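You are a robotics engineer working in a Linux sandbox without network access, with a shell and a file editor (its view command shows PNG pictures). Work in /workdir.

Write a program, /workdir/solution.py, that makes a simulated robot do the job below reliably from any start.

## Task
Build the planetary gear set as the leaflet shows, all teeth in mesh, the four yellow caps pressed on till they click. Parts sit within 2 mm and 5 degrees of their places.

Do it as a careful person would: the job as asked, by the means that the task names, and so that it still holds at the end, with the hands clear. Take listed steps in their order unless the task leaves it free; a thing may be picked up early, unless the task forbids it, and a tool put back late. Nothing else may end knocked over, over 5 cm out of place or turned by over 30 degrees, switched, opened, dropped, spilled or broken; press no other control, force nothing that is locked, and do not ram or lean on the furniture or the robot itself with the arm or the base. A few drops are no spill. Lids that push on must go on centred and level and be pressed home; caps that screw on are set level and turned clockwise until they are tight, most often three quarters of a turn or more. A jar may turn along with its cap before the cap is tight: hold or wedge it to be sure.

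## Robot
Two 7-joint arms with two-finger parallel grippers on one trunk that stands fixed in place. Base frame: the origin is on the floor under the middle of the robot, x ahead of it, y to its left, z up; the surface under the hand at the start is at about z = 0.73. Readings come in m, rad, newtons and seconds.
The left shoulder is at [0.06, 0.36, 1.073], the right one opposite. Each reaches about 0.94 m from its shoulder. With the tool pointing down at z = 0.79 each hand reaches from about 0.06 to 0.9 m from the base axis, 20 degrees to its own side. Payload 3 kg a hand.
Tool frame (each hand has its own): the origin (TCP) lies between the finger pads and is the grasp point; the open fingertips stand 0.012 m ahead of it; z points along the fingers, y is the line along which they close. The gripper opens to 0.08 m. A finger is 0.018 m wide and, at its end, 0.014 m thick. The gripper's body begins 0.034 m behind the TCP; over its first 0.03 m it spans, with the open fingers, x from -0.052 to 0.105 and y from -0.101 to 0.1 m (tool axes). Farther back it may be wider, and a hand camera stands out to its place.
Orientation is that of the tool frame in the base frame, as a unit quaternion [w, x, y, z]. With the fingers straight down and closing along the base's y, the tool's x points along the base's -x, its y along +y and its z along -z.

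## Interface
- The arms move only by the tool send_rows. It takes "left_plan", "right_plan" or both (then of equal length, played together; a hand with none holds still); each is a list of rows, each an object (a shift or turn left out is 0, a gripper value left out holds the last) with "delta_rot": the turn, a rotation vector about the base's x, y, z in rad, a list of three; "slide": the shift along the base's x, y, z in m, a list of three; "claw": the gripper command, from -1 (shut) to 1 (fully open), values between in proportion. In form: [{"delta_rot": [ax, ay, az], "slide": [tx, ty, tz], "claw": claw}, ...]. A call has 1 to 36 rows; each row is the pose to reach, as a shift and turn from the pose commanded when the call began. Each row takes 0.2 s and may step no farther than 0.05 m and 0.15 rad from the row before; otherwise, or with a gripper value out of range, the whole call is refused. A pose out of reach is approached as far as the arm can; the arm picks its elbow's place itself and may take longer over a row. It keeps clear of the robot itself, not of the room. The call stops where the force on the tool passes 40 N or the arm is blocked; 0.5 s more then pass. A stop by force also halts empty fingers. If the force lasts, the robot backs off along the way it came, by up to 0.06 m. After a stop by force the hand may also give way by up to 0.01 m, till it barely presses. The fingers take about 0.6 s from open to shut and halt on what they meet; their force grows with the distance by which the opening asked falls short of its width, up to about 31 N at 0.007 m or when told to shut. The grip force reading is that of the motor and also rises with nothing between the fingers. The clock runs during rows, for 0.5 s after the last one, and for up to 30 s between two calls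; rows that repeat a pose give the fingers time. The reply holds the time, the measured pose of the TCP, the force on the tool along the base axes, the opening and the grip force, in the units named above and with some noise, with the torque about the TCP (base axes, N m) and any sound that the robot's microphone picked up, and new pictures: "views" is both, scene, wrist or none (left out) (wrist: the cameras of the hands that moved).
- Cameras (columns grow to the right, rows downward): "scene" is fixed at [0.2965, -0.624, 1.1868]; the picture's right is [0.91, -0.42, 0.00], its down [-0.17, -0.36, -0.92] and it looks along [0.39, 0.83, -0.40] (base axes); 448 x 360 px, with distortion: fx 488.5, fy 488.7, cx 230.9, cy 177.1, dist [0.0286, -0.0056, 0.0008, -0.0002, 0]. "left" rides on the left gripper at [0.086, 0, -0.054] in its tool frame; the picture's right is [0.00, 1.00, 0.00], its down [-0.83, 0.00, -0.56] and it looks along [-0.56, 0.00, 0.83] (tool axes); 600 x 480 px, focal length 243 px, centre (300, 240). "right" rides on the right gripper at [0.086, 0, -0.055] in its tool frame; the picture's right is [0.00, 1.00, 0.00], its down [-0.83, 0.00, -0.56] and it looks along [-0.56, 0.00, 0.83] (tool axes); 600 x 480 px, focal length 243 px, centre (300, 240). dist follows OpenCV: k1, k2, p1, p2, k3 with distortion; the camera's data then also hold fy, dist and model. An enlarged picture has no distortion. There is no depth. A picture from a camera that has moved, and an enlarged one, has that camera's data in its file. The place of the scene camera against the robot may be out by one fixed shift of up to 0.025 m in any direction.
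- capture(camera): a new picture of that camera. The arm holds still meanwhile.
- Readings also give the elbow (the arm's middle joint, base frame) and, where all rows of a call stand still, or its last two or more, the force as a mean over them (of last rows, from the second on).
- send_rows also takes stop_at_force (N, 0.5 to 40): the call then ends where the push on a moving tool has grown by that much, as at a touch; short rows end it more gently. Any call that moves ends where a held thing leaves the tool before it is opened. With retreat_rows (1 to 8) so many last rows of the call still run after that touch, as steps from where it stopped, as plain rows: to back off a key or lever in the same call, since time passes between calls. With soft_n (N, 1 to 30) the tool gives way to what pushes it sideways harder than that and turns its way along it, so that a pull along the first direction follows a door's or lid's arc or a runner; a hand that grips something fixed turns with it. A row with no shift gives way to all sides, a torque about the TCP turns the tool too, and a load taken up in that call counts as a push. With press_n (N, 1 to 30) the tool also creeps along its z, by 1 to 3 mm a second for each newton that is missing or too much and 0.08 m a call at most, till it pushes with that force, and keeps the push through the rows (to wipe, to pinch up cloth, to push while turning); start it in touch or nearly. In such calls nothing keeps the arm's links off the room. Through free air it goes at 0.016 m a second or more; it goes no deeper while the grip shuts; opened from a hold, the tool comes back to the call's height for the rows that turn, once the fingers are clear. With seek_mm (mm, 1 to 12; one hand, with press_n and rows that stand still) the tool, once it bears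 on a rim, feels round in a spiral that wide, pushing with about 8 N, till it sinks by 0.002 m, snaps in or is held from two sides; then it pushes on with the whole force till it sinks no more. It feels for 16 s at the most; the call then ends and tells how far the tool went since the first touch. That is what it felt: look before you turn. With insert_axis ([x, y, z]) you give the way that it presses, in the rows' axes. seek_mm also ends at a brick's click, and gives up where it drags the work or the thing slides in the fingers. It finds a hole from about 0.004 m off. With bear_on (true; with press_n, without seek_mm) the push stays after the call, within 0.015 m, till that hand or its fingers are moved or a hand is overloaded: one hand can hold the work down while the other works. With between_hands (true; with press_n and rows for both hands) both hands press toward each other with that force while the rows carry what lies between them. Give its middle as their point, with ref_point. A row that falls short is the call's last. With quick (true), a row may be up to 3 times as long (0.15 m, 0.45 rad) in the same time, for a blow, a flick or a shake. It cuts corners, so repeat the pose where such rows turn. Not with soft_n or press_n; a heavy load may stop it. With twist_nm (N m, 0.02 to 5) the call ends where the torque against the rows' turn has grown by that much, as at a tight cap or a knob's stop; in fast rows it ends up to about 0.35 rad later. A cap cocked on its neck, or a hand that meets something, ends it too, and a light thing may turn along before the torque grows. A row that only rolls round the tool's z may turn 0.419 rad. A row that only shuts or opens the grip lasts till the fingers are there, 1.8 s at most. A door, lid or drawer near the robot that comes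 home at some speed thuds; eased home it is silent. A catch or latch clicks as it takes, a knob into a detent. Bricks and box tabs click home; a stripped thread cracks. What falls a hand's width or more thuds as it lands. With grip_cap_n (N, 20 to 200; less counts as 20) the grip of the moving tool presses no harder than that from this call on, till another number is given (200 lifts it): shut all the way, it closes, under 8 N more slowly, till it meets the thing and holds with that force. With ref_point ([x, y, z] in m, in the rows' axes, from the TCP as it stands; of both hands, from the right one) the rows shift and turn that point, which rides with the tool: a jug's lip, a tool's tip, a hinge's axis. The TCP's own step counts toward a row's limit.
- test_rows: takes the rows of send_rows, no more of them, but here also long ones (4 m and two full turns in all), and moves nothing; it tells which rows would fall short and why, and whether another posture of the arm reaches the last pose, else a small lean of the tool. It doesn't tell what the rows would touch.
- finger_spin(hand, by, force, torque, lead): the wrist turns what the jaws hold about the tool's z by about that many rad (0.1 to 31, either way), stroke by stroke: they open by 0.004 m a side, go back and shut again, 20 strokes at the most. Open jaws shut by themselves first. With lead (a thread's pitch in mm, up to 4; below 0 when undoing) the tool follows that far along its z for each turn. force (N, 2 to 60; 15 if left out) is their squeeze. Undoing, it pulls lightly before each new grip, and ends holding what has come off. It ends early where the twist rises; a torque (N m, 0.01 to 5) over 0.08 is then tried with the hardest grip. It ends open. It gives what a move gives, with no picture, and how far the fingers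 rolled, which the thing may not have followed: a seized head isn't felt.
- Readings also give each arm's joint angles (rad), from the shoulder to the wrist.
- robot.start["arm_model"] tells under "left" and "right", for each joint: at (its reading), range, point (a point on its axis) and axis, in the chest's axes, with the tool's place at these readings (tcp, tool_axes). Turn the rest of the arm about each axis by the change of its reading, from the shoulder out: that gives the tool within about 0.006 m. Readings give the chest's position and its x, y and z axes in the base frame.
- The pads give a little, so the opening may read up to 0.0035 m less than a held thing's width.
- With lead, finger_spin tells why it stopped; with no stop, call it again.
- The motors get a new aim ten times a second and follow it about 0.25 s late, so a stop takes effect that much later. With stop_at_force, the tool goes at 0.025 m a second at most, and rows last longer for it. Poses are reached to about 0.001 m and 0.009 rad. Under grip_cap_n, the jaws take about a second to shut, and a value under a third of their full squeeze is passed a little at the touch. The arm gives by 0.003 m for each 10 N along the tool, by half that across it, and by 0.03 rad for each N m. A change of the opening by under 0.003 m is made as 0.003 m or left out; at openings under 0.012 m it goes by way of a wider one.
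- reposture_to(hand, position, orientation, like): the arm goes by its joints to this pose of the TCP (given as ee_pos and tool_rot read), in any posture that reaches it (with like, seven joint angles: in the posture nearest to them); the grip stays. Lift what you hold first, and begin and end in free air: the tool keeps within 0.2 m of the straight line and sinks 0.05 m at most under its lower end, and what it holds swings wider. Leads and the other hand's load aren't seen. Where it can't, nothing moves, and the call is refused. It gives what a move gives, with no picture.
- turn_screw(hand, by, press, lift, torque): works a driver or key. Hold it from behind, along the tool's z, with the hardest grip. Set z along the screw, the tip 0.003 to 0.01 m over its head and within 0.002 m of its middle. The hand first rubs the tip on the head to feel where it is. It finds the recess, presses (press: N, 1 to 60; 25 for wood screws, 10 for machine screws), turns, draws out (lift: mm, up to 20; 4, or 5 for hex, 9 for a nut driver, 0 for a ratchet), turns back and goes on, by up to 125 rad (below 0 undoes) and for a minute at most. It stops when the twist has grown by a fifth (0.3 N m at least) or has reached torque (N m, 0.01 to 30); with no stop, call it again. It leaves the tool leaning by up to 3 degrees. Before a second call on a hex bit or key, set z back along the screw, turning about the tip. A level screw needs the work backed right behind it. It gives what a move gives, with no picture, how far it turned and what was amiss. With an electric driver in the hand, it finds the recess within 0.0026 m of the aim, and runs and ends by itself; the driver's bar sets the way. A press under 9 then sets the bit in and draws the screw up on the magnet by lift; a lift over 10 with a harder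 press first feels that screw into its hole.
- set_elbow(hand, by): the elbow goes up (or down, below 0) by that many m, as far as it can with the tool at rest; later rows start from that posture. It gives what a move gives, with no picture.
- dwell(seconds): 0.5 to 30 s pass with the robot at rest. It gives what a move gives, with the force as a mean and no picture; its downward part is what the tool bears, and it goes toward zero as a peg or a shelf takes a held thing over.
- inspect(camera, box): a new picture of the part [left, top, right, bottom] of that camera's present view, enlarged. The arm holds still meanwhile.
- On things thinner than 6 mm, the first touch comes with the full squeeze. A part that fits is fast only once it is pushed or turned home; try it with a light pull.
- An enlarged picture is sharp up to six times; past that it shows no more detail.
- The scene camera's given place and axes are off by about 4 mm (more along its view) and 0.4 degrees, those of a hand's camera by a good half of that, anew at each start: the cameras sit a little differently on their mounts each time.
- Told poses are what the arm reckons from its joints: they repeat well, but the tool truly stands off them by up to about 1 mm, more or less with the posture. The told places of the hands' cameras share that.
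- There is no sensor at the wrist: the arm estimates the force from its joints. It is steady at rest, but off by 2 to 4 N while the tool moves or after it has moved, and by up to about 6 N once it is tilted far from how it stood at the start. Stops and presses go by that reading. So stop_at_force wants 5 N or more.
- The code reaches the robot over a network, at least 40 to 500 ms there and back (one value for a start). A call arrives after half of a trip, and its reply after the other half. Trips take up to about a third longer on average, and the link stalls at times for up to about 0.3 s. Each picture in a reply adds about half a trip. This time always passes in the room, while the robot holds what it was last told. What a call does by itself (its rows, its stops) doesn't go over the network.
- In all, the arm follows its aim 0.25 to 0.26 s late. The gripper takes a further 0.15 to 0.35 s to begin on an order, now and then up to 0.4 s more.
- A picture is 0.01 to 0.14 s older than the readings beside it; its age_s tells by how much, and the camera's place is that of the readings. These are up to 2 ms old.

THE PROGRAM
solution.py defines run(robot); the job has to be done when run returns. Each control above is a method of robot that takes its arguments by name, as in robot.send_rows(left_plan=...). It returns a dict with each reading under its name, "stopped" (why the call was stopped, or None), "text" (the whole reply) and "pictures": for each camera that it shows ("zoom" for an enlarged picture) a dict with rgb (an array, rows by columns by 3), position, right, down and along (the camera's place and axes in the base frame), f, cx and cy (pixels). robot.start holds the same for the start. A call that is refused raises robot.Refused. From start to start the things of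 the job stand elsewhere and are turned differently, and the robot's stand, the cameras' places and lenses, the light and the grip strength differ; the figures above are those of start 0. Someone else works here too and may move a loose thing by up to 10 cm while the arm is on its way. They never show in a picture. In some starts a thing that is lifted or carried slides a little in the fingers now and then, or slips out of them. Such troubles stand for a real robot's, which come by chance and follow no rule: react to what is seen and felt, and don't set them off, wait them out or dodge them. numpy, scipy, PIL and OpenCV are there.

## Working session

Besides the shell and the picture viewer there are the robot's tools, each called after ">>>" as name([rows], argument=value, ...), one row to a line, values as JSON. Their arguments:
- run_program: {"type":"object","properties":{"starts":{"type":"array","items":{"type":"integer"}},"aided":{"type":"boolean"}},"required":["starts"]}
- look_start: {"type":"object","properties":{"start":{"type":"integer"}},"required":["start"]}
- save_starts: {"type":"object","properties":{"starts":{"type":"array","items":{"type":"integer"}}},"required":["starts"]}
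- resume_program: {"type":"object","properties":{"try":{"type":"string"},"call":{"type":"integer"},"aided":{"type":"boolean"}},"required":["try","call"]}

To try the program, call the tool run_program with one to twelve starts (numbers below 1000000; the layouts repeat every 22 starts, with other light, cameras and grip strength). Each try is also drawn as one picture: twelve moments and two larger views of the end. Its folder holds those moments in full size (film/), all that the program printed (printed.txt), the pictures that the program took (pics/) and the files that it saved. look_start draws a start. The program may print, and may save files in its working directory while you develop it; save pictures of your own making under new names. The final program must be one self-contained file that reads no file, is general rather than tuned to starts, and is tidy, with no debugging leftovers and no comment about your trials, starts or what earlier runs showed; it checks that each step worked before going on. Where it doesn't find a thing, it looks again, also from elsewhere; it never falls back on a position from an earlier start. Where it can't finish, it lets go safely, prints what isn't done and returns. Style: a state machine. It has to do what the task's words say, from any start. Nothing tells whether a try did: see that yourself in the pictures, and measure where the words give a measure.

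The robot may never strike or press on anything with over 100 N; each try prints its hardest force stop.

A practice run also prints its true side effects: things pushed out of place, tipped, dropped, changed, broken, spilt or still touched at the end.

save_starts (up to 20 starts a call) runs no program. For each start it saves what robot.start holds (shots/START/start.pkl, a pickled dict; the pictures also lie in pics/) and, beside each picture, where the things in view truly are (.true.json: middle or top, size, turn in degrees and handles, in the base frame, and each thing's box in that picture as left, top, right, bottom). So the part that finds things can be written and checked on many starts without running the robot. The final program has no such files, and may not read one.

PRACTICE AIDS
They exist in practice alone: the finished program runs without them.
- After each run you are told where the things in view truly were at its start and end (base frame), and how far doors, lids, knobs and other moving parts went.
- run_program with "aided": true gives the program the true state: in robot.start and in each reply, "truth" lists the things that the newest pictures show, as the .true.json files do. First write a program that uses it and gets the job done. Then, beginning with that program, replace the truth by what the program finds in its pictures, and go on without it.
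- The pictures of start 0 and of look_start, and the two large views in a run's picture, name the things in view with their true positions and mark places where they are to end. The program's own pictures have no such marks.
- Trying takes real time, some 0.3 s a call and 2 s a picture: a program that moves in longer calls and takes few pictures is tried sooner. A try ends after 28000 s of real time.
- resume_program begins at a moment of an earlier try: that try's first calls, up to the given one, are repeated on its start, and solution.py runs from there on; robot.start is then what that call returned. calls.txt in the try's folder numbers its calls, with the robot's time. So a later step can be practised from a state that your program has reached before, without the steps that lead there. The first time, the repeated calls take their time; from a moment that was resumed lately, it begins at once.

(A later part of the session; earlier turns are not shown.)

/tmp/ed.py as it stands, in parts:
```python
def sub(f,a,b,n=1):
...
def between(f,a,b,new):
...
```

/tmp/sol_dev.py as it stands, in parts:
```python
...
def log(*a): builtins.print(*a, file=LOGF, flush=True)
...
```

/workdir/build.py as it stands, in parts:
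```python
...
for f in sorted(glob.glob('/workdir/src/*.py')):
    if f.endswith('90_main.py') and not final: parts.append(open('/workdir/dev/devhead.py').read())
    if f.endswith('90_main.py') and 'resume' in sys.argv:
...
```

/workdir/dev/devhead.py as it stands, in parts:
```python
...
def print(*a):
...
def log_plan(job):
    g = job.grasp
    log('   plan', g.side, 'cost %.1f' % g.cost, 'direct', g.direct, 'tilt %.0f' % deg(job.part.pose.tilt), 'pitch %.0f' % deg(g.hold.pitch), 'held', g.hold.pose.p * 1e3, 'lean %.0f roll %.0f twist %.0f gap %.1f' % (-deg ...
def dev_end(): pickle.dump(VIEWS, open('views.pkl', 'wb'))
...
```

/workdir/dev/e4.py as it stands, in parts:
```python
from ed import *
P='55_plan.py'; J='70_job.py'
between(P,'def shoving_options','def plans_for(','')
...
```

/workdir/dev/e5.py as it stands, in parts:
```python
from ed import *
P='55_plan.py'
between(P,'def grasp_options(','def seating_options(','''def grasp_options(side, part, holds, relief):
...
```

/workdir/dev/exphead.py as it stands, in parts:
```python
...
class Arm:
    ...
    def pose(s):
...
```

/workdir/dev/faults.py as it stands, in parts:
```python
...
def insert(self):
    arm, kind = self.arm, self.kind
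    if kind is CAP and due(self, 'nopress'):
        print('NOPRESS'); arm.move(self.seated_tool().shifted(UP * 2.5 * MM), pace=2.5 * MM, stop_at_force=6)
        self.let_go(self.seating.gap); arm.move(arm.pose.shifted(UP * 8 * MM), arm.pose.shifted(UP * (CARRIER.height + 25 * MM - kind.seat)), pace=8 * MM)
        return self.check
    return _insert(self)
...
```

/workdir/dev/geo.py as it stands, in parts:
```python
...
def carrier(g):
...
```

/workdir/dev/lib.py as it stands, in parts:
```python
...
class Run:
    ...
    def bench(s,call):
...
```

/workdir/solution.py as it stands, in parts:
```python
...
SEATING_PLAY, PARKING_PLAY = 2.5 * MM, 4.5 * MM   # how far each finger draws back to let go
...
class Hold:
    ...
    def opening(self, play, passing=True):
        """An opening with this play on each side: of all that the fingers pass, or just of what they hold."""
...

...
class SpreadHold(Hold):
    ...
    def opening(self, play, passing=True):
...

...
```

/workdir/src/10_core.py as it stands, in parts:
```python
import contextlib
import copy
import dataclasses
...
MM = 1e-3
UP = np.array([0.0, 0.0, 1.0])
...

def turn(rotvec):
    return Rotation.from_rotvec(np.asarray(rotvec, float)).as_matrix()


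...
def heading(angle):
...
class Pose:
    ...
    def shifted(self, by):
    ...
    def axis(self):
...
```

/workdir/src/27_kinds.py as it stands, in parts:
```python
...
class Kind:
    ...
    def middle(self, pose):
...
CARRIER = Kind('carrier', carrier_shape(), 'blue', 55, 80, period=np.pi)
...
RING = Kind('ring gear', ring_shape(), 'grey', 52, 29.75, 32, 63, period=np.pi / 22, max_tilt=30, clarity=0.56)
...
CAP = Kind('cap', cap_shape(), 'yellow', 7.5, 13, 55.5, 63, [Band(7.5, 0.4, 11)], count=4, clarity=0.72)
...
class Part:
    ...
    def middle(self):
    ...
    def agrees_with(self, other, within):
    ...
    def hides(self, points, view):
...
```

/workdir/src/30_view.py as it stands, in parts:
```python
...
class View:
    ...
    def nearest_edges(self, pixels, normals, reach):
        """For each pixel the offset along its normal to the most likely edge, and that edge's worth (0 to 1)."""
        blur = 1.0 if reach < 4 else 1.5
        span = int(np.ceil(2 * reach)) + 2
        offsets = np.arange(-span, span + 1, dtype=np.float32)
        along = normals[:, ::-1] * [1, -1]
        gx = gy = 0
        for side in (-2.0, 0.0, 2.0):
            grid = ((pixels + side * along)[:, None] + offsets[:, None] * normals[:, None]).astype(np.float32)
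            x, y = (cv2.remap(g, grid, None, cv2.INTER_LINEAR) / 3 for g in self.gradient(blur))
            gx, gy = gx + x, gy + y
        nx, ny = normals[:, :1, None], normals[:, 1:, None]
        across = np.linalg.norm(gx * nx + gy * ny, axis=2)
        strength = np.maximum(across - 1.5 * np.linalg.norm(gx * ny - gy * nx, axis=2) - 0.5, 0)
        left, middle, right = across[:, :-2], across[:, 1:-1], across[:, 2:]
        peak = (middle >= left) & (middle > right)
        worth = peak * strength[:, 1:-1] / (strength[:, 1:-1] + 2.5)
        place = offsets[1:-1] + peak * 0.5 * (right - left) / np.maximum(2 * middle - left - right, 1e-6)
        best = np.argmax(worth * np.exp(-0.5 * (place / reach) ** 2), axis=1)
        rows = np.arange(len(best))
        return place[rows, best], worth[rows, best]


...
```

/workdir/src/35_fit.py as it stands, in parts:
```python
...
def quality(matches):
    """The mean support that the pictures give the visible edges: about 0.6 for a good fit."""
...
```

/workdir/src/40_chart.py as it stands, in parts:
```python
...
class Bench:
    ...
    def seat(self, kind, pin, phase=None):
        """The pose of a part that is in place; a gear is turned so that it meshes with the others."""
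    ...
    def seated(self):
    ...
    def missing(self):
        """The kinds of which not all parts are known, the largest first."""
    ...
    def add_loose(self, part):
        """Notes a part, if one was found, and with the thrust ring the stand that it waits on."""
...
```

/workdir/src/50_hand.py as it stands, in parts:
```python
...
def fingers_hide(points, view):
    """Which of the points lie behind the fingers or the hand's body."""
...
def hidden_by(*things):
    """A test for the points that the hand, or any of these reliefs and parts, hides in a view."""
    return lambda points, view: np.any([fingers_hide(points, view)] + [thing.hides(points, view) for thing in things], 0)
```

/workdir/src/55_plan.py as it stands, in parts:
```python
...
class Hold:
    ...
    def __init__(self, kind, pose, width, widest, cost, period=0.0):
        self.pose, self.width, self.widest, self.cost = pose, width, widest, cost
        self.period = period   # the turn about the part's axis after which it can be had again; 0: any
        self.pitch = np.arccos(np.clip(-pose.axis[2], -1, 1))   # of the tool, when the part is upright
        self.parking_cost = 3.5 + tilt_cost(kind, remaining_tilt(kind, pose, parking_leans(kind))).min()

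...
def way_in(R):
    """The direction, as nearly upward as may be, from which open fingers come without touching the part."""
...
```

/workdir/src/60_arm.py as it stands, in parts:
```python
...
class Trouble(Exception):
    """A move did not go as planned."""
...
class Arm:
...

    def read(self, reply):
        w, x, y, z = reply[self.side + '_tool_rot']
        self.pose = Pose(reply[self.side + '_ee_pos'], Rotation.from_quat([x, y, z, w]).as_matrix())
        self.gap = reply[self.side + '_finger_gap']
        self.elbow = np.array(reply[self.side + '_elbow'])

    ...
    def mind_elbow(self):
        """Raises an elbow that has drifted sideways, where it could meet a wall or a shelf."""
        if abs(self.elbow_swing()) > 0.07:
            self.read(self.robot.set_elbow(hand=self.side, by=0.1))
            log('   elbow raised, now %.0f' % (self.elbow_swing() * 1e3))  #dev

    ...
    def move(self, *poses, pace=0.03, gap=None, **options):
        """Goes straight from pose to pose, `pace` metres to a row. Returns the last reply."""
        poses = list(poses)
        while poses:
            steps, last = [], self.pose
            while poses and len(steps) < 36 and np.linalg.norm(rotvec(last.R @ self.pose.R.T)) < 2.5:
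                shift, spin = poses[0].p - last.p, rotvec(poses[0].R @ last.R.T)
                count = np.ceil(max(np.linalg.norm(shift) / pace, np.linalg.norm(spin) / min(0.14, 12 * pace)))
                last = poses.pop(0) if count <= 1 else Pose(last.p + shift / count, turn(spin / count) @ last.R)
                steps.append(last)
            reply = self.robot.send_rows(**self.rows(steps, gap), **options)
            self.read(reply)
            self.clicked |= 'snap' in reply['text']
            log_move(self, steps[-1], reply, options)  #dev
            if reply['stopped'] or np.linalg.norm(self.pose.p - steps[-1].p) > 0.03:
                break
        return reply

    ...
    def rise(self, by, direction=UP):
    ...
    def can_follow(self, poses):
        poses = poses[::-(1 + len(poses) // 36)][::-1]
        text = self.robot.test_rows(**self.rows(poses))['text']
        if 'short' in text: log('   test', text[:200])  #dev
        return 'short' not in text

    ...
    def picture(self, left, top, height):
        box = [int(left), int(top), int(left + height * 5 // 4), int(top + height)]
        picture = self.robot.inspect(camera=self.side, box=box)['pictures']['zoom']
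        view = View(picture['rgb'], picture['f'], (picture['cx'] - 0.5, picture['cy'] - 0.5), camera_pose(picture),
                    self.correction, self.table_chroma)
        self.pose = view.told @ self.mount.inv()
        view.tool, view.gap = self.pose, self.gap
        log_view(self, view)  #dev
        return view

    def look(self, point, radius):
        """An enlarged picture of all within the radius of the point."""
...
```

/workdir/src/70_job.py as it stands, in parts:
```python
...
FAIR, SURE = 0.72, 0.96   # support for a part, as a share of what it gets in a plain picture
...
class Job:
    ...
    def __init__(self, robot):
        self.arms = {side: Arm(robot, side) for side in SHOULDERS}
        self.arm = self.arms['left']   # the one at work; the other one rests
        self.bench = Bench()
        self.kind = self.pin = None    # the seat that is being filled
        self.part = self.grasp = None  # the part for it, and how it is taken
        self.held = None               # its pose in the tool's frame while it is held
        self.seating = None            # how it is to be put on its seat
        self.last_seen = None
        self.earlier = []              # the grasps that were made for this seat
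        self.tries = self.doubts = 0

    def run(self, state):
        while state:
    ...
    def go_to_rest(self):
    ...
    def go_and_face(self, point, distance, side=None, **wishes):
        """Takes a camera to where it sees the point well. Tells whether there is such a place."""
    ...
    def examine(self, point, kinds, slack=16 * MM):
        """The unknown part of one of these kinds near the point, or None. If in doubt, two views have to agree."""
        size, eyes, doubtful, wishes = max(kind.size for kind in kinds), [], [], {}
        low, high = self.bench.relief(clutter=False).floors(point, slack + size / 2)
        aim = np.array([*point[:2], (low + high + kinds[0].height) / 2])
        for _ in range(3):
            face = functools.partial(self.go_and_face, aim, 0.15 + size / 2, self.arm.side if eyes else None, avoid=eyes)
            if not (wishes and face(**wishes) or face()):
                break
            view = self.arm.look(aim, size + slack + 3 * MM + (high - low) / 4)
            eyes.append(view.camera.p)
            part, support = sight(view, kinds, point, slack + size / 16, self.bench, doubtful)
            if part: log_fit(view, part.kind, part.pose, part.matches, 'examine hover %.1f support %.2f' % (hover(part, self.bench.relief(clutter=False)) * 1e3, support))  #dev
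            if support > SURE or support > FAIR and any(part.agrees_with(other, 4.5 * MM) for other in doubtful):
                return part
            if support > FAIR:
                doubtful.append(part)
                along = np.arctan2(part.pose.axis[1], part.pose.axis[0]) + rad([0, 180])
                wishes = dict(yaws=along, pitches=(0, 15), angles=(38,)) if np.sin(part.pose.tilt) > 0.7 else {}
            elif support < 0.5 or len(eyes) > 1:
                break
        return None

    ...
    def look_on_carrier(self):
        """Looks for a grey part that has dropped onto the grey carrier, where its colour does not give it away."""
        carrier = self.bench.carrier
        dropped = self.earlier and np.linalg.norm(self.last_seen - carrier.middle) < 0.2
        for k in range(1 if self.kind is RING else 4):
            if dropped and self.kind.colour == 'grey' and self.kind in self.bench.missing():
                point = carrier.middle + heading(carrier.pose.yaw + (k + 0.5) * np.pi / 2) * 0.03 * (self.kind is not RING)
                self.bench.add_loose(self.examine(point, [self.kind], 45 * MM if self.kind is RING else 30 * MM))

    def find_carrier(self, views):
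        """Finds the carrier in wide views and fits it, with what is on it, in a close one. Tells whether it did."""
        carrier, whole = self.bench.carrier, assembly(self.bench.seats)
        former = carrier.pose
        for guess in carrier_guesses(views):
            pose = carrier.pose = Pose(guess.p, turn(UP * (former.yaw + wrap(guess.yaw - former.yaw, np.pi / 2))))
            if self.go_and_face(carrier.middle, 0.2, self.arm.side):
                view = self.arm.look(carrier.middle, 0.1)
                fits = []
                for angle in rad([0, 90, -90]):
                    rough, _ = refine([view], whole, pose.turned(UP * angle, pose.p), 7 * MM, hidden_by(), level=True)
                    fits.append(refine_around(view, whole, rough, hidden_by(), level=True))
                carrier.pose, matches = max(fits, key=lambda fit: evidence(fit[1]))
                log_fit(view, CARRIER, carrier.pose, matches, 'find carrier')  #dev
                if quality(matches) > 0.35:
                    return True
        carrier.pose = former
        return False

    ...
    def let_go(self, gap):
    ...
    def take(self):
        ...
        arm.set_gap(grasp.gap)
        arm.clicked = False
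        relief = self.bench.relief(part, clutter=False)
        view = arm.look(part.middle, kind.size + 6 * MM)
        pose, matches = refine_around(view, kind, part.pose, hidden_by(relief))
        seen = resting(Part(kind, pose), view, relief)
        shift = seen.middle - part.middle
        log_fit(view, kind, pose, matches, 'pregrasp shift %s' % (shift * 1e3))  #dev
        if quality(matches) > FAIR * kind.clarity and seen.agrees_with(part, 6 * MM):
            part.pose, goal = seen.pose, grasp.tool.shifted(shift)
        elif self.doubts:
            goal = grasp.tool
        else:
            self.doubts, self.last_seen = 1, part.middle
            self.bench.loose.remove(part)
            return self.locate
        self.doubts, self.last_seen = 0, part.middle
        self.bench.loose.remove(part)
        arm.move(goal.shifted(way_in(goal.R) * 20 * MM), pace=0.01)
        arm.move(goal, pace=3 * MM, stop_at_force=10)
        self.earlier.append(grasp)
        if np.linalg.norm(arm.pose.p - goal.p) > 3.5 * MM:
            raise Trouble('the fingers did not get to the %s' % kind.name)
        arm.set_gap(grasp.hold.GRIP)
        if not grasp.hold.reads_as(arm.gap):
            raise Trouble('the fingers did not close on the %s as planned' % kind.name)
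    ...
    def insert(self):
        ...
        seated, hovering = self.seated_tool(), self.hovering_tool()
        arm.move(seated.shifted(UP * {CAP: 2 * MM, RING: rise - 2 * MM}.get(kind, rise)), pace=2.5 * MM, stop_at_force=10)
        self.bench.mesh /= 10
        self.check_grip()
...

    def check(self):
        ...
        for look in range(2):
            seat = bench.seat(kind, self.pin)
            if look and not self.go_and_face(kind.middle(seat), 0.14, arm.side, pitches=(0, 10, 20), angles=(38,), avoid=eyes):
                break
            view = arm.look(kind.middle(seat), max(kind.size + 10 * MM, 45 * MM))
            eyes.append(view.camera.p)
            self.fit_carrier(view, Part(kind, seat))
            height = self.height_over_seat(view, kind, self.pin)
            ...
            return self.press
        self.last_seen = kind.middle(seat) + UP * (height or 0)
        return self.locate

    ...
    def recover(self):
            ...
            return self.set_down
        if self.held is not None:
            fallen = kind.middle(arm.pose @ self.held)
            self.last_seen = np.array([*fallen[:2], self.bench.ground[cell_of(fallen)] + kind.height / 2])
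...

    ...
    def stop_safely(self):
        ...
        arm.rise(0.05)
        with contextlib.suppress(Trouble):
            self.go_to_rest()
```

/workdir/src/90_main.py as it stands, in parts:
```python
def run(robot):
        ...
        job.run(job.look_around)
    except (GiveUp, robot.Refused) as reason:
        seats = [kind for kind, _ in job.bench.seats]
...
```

```bash
cd /workdir && cat > dev/doubts.py <<'E'
import glob,re
for f in sorted(glob.glob('/workdir/runs/0[12]*/log.txt')):
    if int(f.split('/')[-2][:3])<13: continue
    L=open(f).read().split('\n'); st=[i for i,l in enumerate(L) if l.startswith('==')]
    for a,b,c,d in zip(st,st[1:],st[2:],st[3:]):
        n=[L[x].split()[1] for x in (a,b,c,d)]
        if n==['take','locate','choose','take']:
            ex=[l for l in L[b:c] if re.match(r'\s+v\d',l)]
            p1=[l for l in L[a:b] if 'pregrasp' in l]; p2=[l for l in L[d:d+5] if 'pregrasp' in l]
            nxt=[x for x in st if x>d][0]
            print(f.split('/')[-2],a,'->',L[nxt].split()[1]); 
            for l in p1+ex[-1:]+p2: print('    ',l.strip()[:120])
E
python3 dev/doubts.py | head -150
```

```text
013_start10 307 -> carry
     v74 bush q 0.37 n 207 at [460.5  16.  734.5] tilt 1.6 pregrasp shift [ 2.07  1.84 -0.62]
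     v75 bush q 0.59 n 208 at [456.4  18.1 739.9] tilt 0.1 examine hover 0.6 support 0.99
     v76 bush q 0.69 n 226 at [457.3  18.7 739.4] tilt 0.0 pregrasp shift [ 0.86  0.6  -0.44]
013_start19 168 -> carry
     v52 bush q 0.33 n 230 at [620.2  18.1 745.9] tilt 0.0 pregrasp shift [ 0.72  2.48 -0.91]
     v54 bush q 0.75 n 238 at [618.8  19.4 748.7] tilt 0.6 examine hover 0.3 support 1.26
     v55 bush q 0.60 n 229 at [617.9  19.6 748.5] tilt 0.0 pregrasp shift [-0.91  0.18 -0.17]
013_start19 422 -> carry
     v95 planet gear q 0.11 n 224 at [449.2 105.7 736.9] tilt 7.1 pregrasp shift [-0.31  0.2  -0.16]
     v97 planet gear q 0.68 n 268 at [451.1 108.9 737.7] tilt 0.6 examine hover 0.5 support 1.14
     v98 planet gear q 0.57 n 239 at [449.5 109.4 738. ] tilt 0.4 pregrasp shift [-1.61  0.46  0.36]
013_start2 142 -> carry
     v48 sun gear q 0.13 n 229 at [831.9 159.5 752.3] tilt 28.4 pregrasp shift [-0.93  1.29  0.71]
     v49 sun gear q 0.67 n 352 at [840.4 130.5 745.7] tilt 0.4 examine hover 0.1 support 1.12
     v50 sun gear q 0.70 n 324 at [840.2 130.3 745.9] tilt 0.2 pregrasp shift [-0.22 -0.18  0.23]
023_start8 5 -> set_down
     v0 cap q 0.49 n 81 at [705.9  15.5 737. ] tilt 91.7 pregrasp shift [1.22 0.14 0.  ]
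     v2 cap q 0.59 n 75 at [706.1  15.5 737.3] tilt 91.4 examine hover -0.3 support 0.82
     v3 cap q 0.58 n 87 at [705.9  15.7 737.5] tilt 90.8 pregrasp shift [-0.15  0.19  0.19]
024_start18 700 -> carry
     v138 cap q 0.30 n 14 at [648.1 112.1 752.8] tilt 1.4 pregrasp shift [ 0.15  0.34 -0.16]
     v139 cap q 0.69 n 79 at [648.1 111.8 752.9] tilt 0.6 examine hover 0.6 support 0.97
     v140 cap q 0.30 n 12 at [647.8 112.4 753. ] tilt 0.8 pregrasp shift [-0.27  0.5  -0.05]
024_start22 168 -> recover
     v50 thrust ring q 0.80 n 182 at [452.3  90.  732.2] tilt 0.1 pregrasp shift [-0.05 -0.49 -1.97]
     v51 thrust ring q 0.71 n 172 at [452.3  90.3 734. ] tilt 10.3 examine hover -0.3 support 0.99
     v52 thrust ring q 0.78 n 184 at [452.4  90.1 732. ] tilt 0.1 pregrasp shift [ 0.17 -0.22 -1.96]
```

```bash
cd /workdir/dev && cat > e6.py <<'E'
from ed import *
sub('10_core.py','import contextlib\n','''"""Builds the planetary gear set on its carrier, in the order of the leaflet.

The parts are found by fitting their known shapes to the edges in pictures of the hands' cameras. Each part is taken,
stood up first if it lies badly, seen again in the fingers, lined up over its pin, put on, and checked on its seat.
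Job is the state machine that does this; all that comes before it serves it.
"""
import contextlib
''')
sub('10_core.py','''def turn(rotvec):
    return Rotation.from_rotvec(np.asarray(rotvec, float)).as_matrix()''','''def turn(vector):
    return Rotation.from_rotvec(np.asarray(vector, float)).as_matrix()''')
sub('30_view.py','''        span = int(np.ceil(2 * reach)) + 2
        offsets = np.arange(-span, span + 1, dtype=np.float32)''','''        farthest = int(np.ceil(2 * reach)) + 2
        offsets = np.arange(-farthest, farthest + 1, dtype=np.float32)''')
sub('50_hand.py','''    return lambda points, view: np.any([fingers_hide(points, view)] + [thing.hides(points, view) for thing in things], 0)''',
'''    tests = [fingers_hide] + [thing.hides for thing in things]
    return lambda points, view: np.any([test(points, view) for test in tests], axis=0)''')
sub('55_plan.py','''        self.pitch = np.arccos(np.clip(-pose.axis[2], -1, 1))   # of the tool, when the part is upright
''','')
sub('70_job.py','''            face = functools.partial(self.go_and_face, aim, 0.15 + size / 2, self.arm.side if eyes else None, avoid=eyes)
''','''            side = self.arm.side if eyes else None
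            face = functools.partial(self.go_and_face, aim, 0.15 + size / 2, side, avoid=eyes)
''')
between('70_job.py','''        carrier = self.bench.carrier
        dropped =''','''    def find_carrier(''','''        bench, kind, carrier = self.bench, self.kind, self.bench.carrier
        if kind.colour != 'grey' or not self.earlier or np.linalg.norm(self.last_seen - carrier.middle) > 0.2:
            return
        between_pins = [carrier.middle + 30 * MM * heading(carrier.pose.yaw + (k + 0.5) * np.pi / 2) for k in range(4)]
        points, slack = ([carrier.middle], 45 * MM) if kind is RING else (between_pins, 30 * MM)
        for point in points:
            if kind in bench.missing():
                bench.add_loose(self.examine(point, [kind], slack))

''')
sub('70_job.py','''        arm.move(seated.shifted(UP * {CAP: 2 * MM, RING: rise - 2 * MM}.get(kind, rise)), pace=2.5 * MM, stop_at_force=10)
''','''        height = {CAP: 2 * MM, RING: rise - 2 * MM}.get(kind, rise)
        arm.move(seated.shifted(UP * height), pace=2.5 * MM, stop_at_force=10)
''')
sub('70_job.py','''        arm.move(arm.pose.shifted(UP * 8 * MM), arm.pose.shifted(UP * (CARRIER.height + 25 * MM - kind.seat)), pace=8 * MM)
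''','''        clear = arm.pose.shifted(UP * (CARRIER.height + 25 * MM - kind.seat))
        arm.move(arm.pose.shifted(UP * 8 * MM), clear, pace=8 * MM)
''')
sub('70_job.py','''            seat = bench.seat(kind, self.pin)
            if look and not self.go_and_face(kind.middle(seat), 0.14, arm.side, pitches=(0, 10, 20), angles=(38,), avoid=eyes):
                break
            view = arm.look(kind.middle(seat), max(kind.size + 10 * MM, 45 * MM))
''','''            seat = bench.seat(kind, self.pin)
            aim = kind.middle(seat)
            if look and not self.go_and_face(aim, 0.14, arm.side, pitches=(0, 10, 20), angles=(38,), avoid=eyes):
                break
            view = arm.look(aim, max(kind.size + 10 * MM, 45 * MM))
''')
sub('70_job.py','''        self.last_seen = kind.middle(seat) + UP * (height or 0)
''','''        self.last_seen = aim + UP * (height or 0)
''')
between('70_job.py','''        if quality(matches) > FAIR * kind.clarity and seen.agrees_with(part, 6 * MM):''','''        arm.move(goal.shifted(way_in(goal.R) * 20 * MM), pace=0.01)''',
'''        support, goal, self.last_seen = quality(matches) / kind.clarity, grasp.tool, part.middle
        if support > FAIR and seen.agrees_with(part, 6 * MM):
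            part.pose, goal = seen.pose, goal.shifted(shift)
        elif self.doubts == 0:
            self.doubts = 1
            self.bench.loose.remove(part)
            return self.locate
        elif self.doubts == 1 and support > SURE:
            self.doubts, part.pose = 2, seen.pose
            return self.choose
        self.doubts = 0
        self.bench.loose.remove(part)
''')
sub('70_job.py','''        self.tries = self.doubts = 0

    def run''','''        self.tries = 0
        self.doubts = 0                # how often the part has not looked as expected, just before the grasp

    def run''')
E
cat ed.py; python3 e6.py; sed -i 's/deg(g.hold.pitch)/deg(np.arccos(np.clip(-g.hold.pose.axis[2], -1, 1)))/' devhead.py; grep -n "\.pitch" faults.py ../src/*.py; cd .. && diff -r backup/src_024 src; python3 build.py final && python3 dev/lint.py
```

```text
def sub(f,a,b,n=1):
    p='/workdir/src/'+f; s=open(p).read()
    assert s.count(a)>=1,(f,a[:60])
    assert n==0 or s.count(a)==n,(f,a[:60],s.count(a))
    open(p,'w').write(s.replace(a,b))
def between(f,a,b,new):
    p='/workdir/src/'+f; s=open(p).read()
    i=s.index(a); j=s.index(b,i+1) if b else len(s)
    open(p,'w').write(s[:i]+new+s[j:])
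diff -r backup/src_024/10_core.py src/10_core.py
0a1,6
> """Builds the planetary gear set on its carrier, in the order of the leaflet.
> 
> The parts are found by fitting their known shapes to the edges in pictures of the hands' cameras. Each part is taken,
> stood up first if it lies badly, seen again in the fingers, lined up over its pin, put on, and checked on its seat.
> Job is the state machine that does this; all that comes before it serves it.
> """
26,27c32,33
< def turn(rotvec):
<     return Rotation.from_rotvec(np.asarray(rotvec, float)).as_matrix()
---
> def turn(vector):
>     return Rotation.from_rotvec(np.asarray(vector, float)).as_matrix()
diff -r backup/src_024/30_view.py src/30_view.py
44,45c44,45
<         span = int(np.ceil(2 * reach)) + 2
<         offsets = np.arange(-span, span + 1, dtype=np.float32)
---
>         farthest = int(np.ceil(2 * reach)) + 2
>         offsets = np.arange(-farthest, farthest + 1, dtype=np.float32)
diff -r backup/src_024/50_hand.py src/50_hand.py
80c80,81
<     return lambda points, view: np.any([fingers_hide(points, view)] + [thing.hides(points, view) for thing in things], 0)
---
>     tests = [fingers_hide] + [thing.hides for thing in things]
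>     return lambda points, view: np.any([test(points, view) for test in tests], axis=0)
diff -r backup/src_024/55_plan.py src/55_plan.py
32d31
<         self.pitch = np.arccos(np.clip(-pose.axis[2], -1, 1))   # of the tool, when the part is upright
diff -r backup/src_024/70_job.py src/70_job.py
91c91,92
<         self.tries = self.doubts = 0
---
>         self.tries = 0
>         self.doubts = 0                # how often the part has not looked as expected, just before the grasp
159c160,161
<             face = functools.partial(self.go_and_face, aim, 0.15 + size / 2, self.arm.side if eyes else None, avoid=eyes)
---
>             side = self.arm.side if eyes else None
>             face = functools.partial(self.go_and_face, aim, 0.15 + size / 2, side, avoid=eyes)
198,203c200,207
<         carrier = self.bench.carrier
<         dropped = self.earlier and np.linalg.norm(self.last_seen - carrier.middle) < 0.2
<         for k in range(1 if self.kind is RING else 4):
<             if dropped and self.kind.colour == 'grey' and self.kind in self.bench.missing():
<                 point = carrier.middle + heading(carrier.pose.yaw + (k + 0.5) * np.pi / 2) * 0.03 * (self.kind is not RING)
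<                 self.bench.add_loose(self.examine(point, [self.kind], 45 * MM if self.kind is RING else 30 * MM))
---
>         bench, kind, carrier = self.bench, self.kind, self.bench.carrier
>         if kind.colour != 'grey' or not self.earlier or np.linalg.norm(self.last_seen - carrier.middle) > 0.2:
>             return
>         between_pins = [carrier.middle + 30 * MM * heading(carrier.pose.yaw + (k + 0.5) * np.pi / 2) for k in range(4)]
>         points, slack = ([carrier.middle], 45 * MM) if kind is RING else (between_pins, 30 * MM)
>         for point in points:
>             if kind in bench.missing():
>                 bench.add_loose(self.examine(point, [kind], slack))
379,384c383,387
<         if quality(matches) > FAIR * kind.clarity and seen.agrees_with(part, 6 * MM):
<             part.pose, goal = seen.pose, grasp.tool.shifted(shift)
<         elif self.doubts:
<             goal = grasp.tool
<         else:
<             self.doubts, self.last_seen = 1, part.middle
---
>         support, goal, self.last_seen = quality(matches) / kind.clarity, grasp.tool, part.middle
>         if support > FAIR and seen.agrees_with(part, 6 * MM):
>             part.pose, goal = seen.pose, goal.shifted(shift)
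>         elif self.doubts == 0:
>             self.doubts = 1
387c390,393
<         self.doubts, self.last_seen = 0, part.middle
---
>         elif self.doubts == 1 and support > SURE:
>             self.doubts, part.pose = 2, seen.pose
>             return self.choose
>         self.doubts = 0
476c482,483
<         arm.move(seated.shifted(UP * {CAP: 2 * MM, RING: rise - 2 * MM}.get(kind, rise)), pace=2.5 * MM, stop_at_force=10)
---
>         height = {CAP: 2 * MM, RING: rise - 2 * MM}.get(kind, rise)
>         arm.move(seated.shifted(UP * height), pace=2.5 * MM, stop_at_force=10)
494c501,502
<         arm.move(arm.pose.shifted(UP * 8 * MM), arm.pose.shifted(UP * (CARRIER.height + 25 * MM - kind.seat)), pace=8 * MM)
---
>         clear = arm.pose.shifted(UP * (CARRIER.height + 25 * MM - kind.seat))
>         arm.move(arm.pose.shifted(UP * 8 * MM), clear, pace=8 * MM)
503c511,512
<             if look and not self.go_and_face(kind.middle(seat), 0.14, arm.side, pitches=(0, 10, 20), angles=(38,), avoid=eyes):
---
>             aim = kind.middle(seat)
>             if look and not self.go_and_face(aim, 0.14, arm.side, pitches=(0, 10, 20), angles=(38,), avoid=eyes):
505c514
<             view = arm.look(kind.middle(seat), max(kind.size + 10 * MM, 45 * MM))
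---
>             view = arm.look(aim, max(kind.size + 10 * MM, 45 * MM))
515c524
<         self.last_seen = kind.middle(seat) + UP * (height or 0)
---
>         self.last_seen = aim + UP * (height or 0)
dev 677 COLOURS = {   # log(red / green) and log(blue / green), less those of the table 
unused arg opening passing
```

```bash
cd /workdir/dev && cat > e7.py <<'E'
from ed import *
sub('70_job.py','''        support, goal, self.last_seen = quality(matches) / kind.clarity, grasp.tool, part.middle
''','''        support, goal = quality(matches) / kind.clarity, grasp.tool
''')
sub('70_job.py','''            self.doubts = 1
''','''            self.doubts, self.last_seen = 1, part.middle
''')
sub('70_job.py','''        self.doubts = 0
        self.bench.loose.remove(part)
''','''        self.doubts, self.last_seen = 0, part.middle
        self.bench.loose.remove(part)
''')
sub('60_arm.py','''    def read(self, reply):''','''    def call(self, control, **arguments):
        try:
            return getattr(self.robot, control)(**arguments)
        except self.robot.Refused as refusal:
            raise Trouble('%s was refused: %s' % (control, refusal)) from refusal

    def read(self, reply):''')
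sub('60_arm.py',"self.robot.set_elbow(hand=","self.call('set_elbow', hand=")
sub('60_arm.py',"self.robot.send_rows(**","self.call('send_rows', **")
sub('60_arm.py',"self.robot.test_rows(**","self.call('test_rows', **")
sub('60_arm.py',"self.robot.inspect(camera","self.call('inspect', camera")
between('70_job.py','''        if self.held is not None:
            arm.move(arm.pose.shifted(-UP * 0.15)''',None,'''        with contextlib.suppress(Trouble):
            if self.held is not None:
                arm.move(arm.pose.shifted(-UP * 0.15), pace=4 * MM, stop_at_force=10)
                self.let_go(self.grasp.hold.opening(PARKING_PLAY))
            arm.rise(0.05)
            self.go_to_rest()
''')
sub('90_main.py','except (GiveUp, robot.Refused) as reason','except GiveUp as reason')
E
python3 e7.py; cd .. && grep -n "self.robot" src/*.py; python3 build.py final && python3 dev/lint.py; python3 build.py; grep -c "#dev" solution.py; grep -l "Refused\|refused" runs/*/printed.txt
```

```text
src/60_arm.py:18:        self.robot, self.side = robot, side
src/60_arm.py:31:            return getattr(self.robot, control)(**arguments)
src/60_arm.py:32:        except self.robot.Refused as refusal:
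dev 677 COLOURS = {   # log(red / green) and log(blue / green), less those of the table 
unused arg opening passing
26
```

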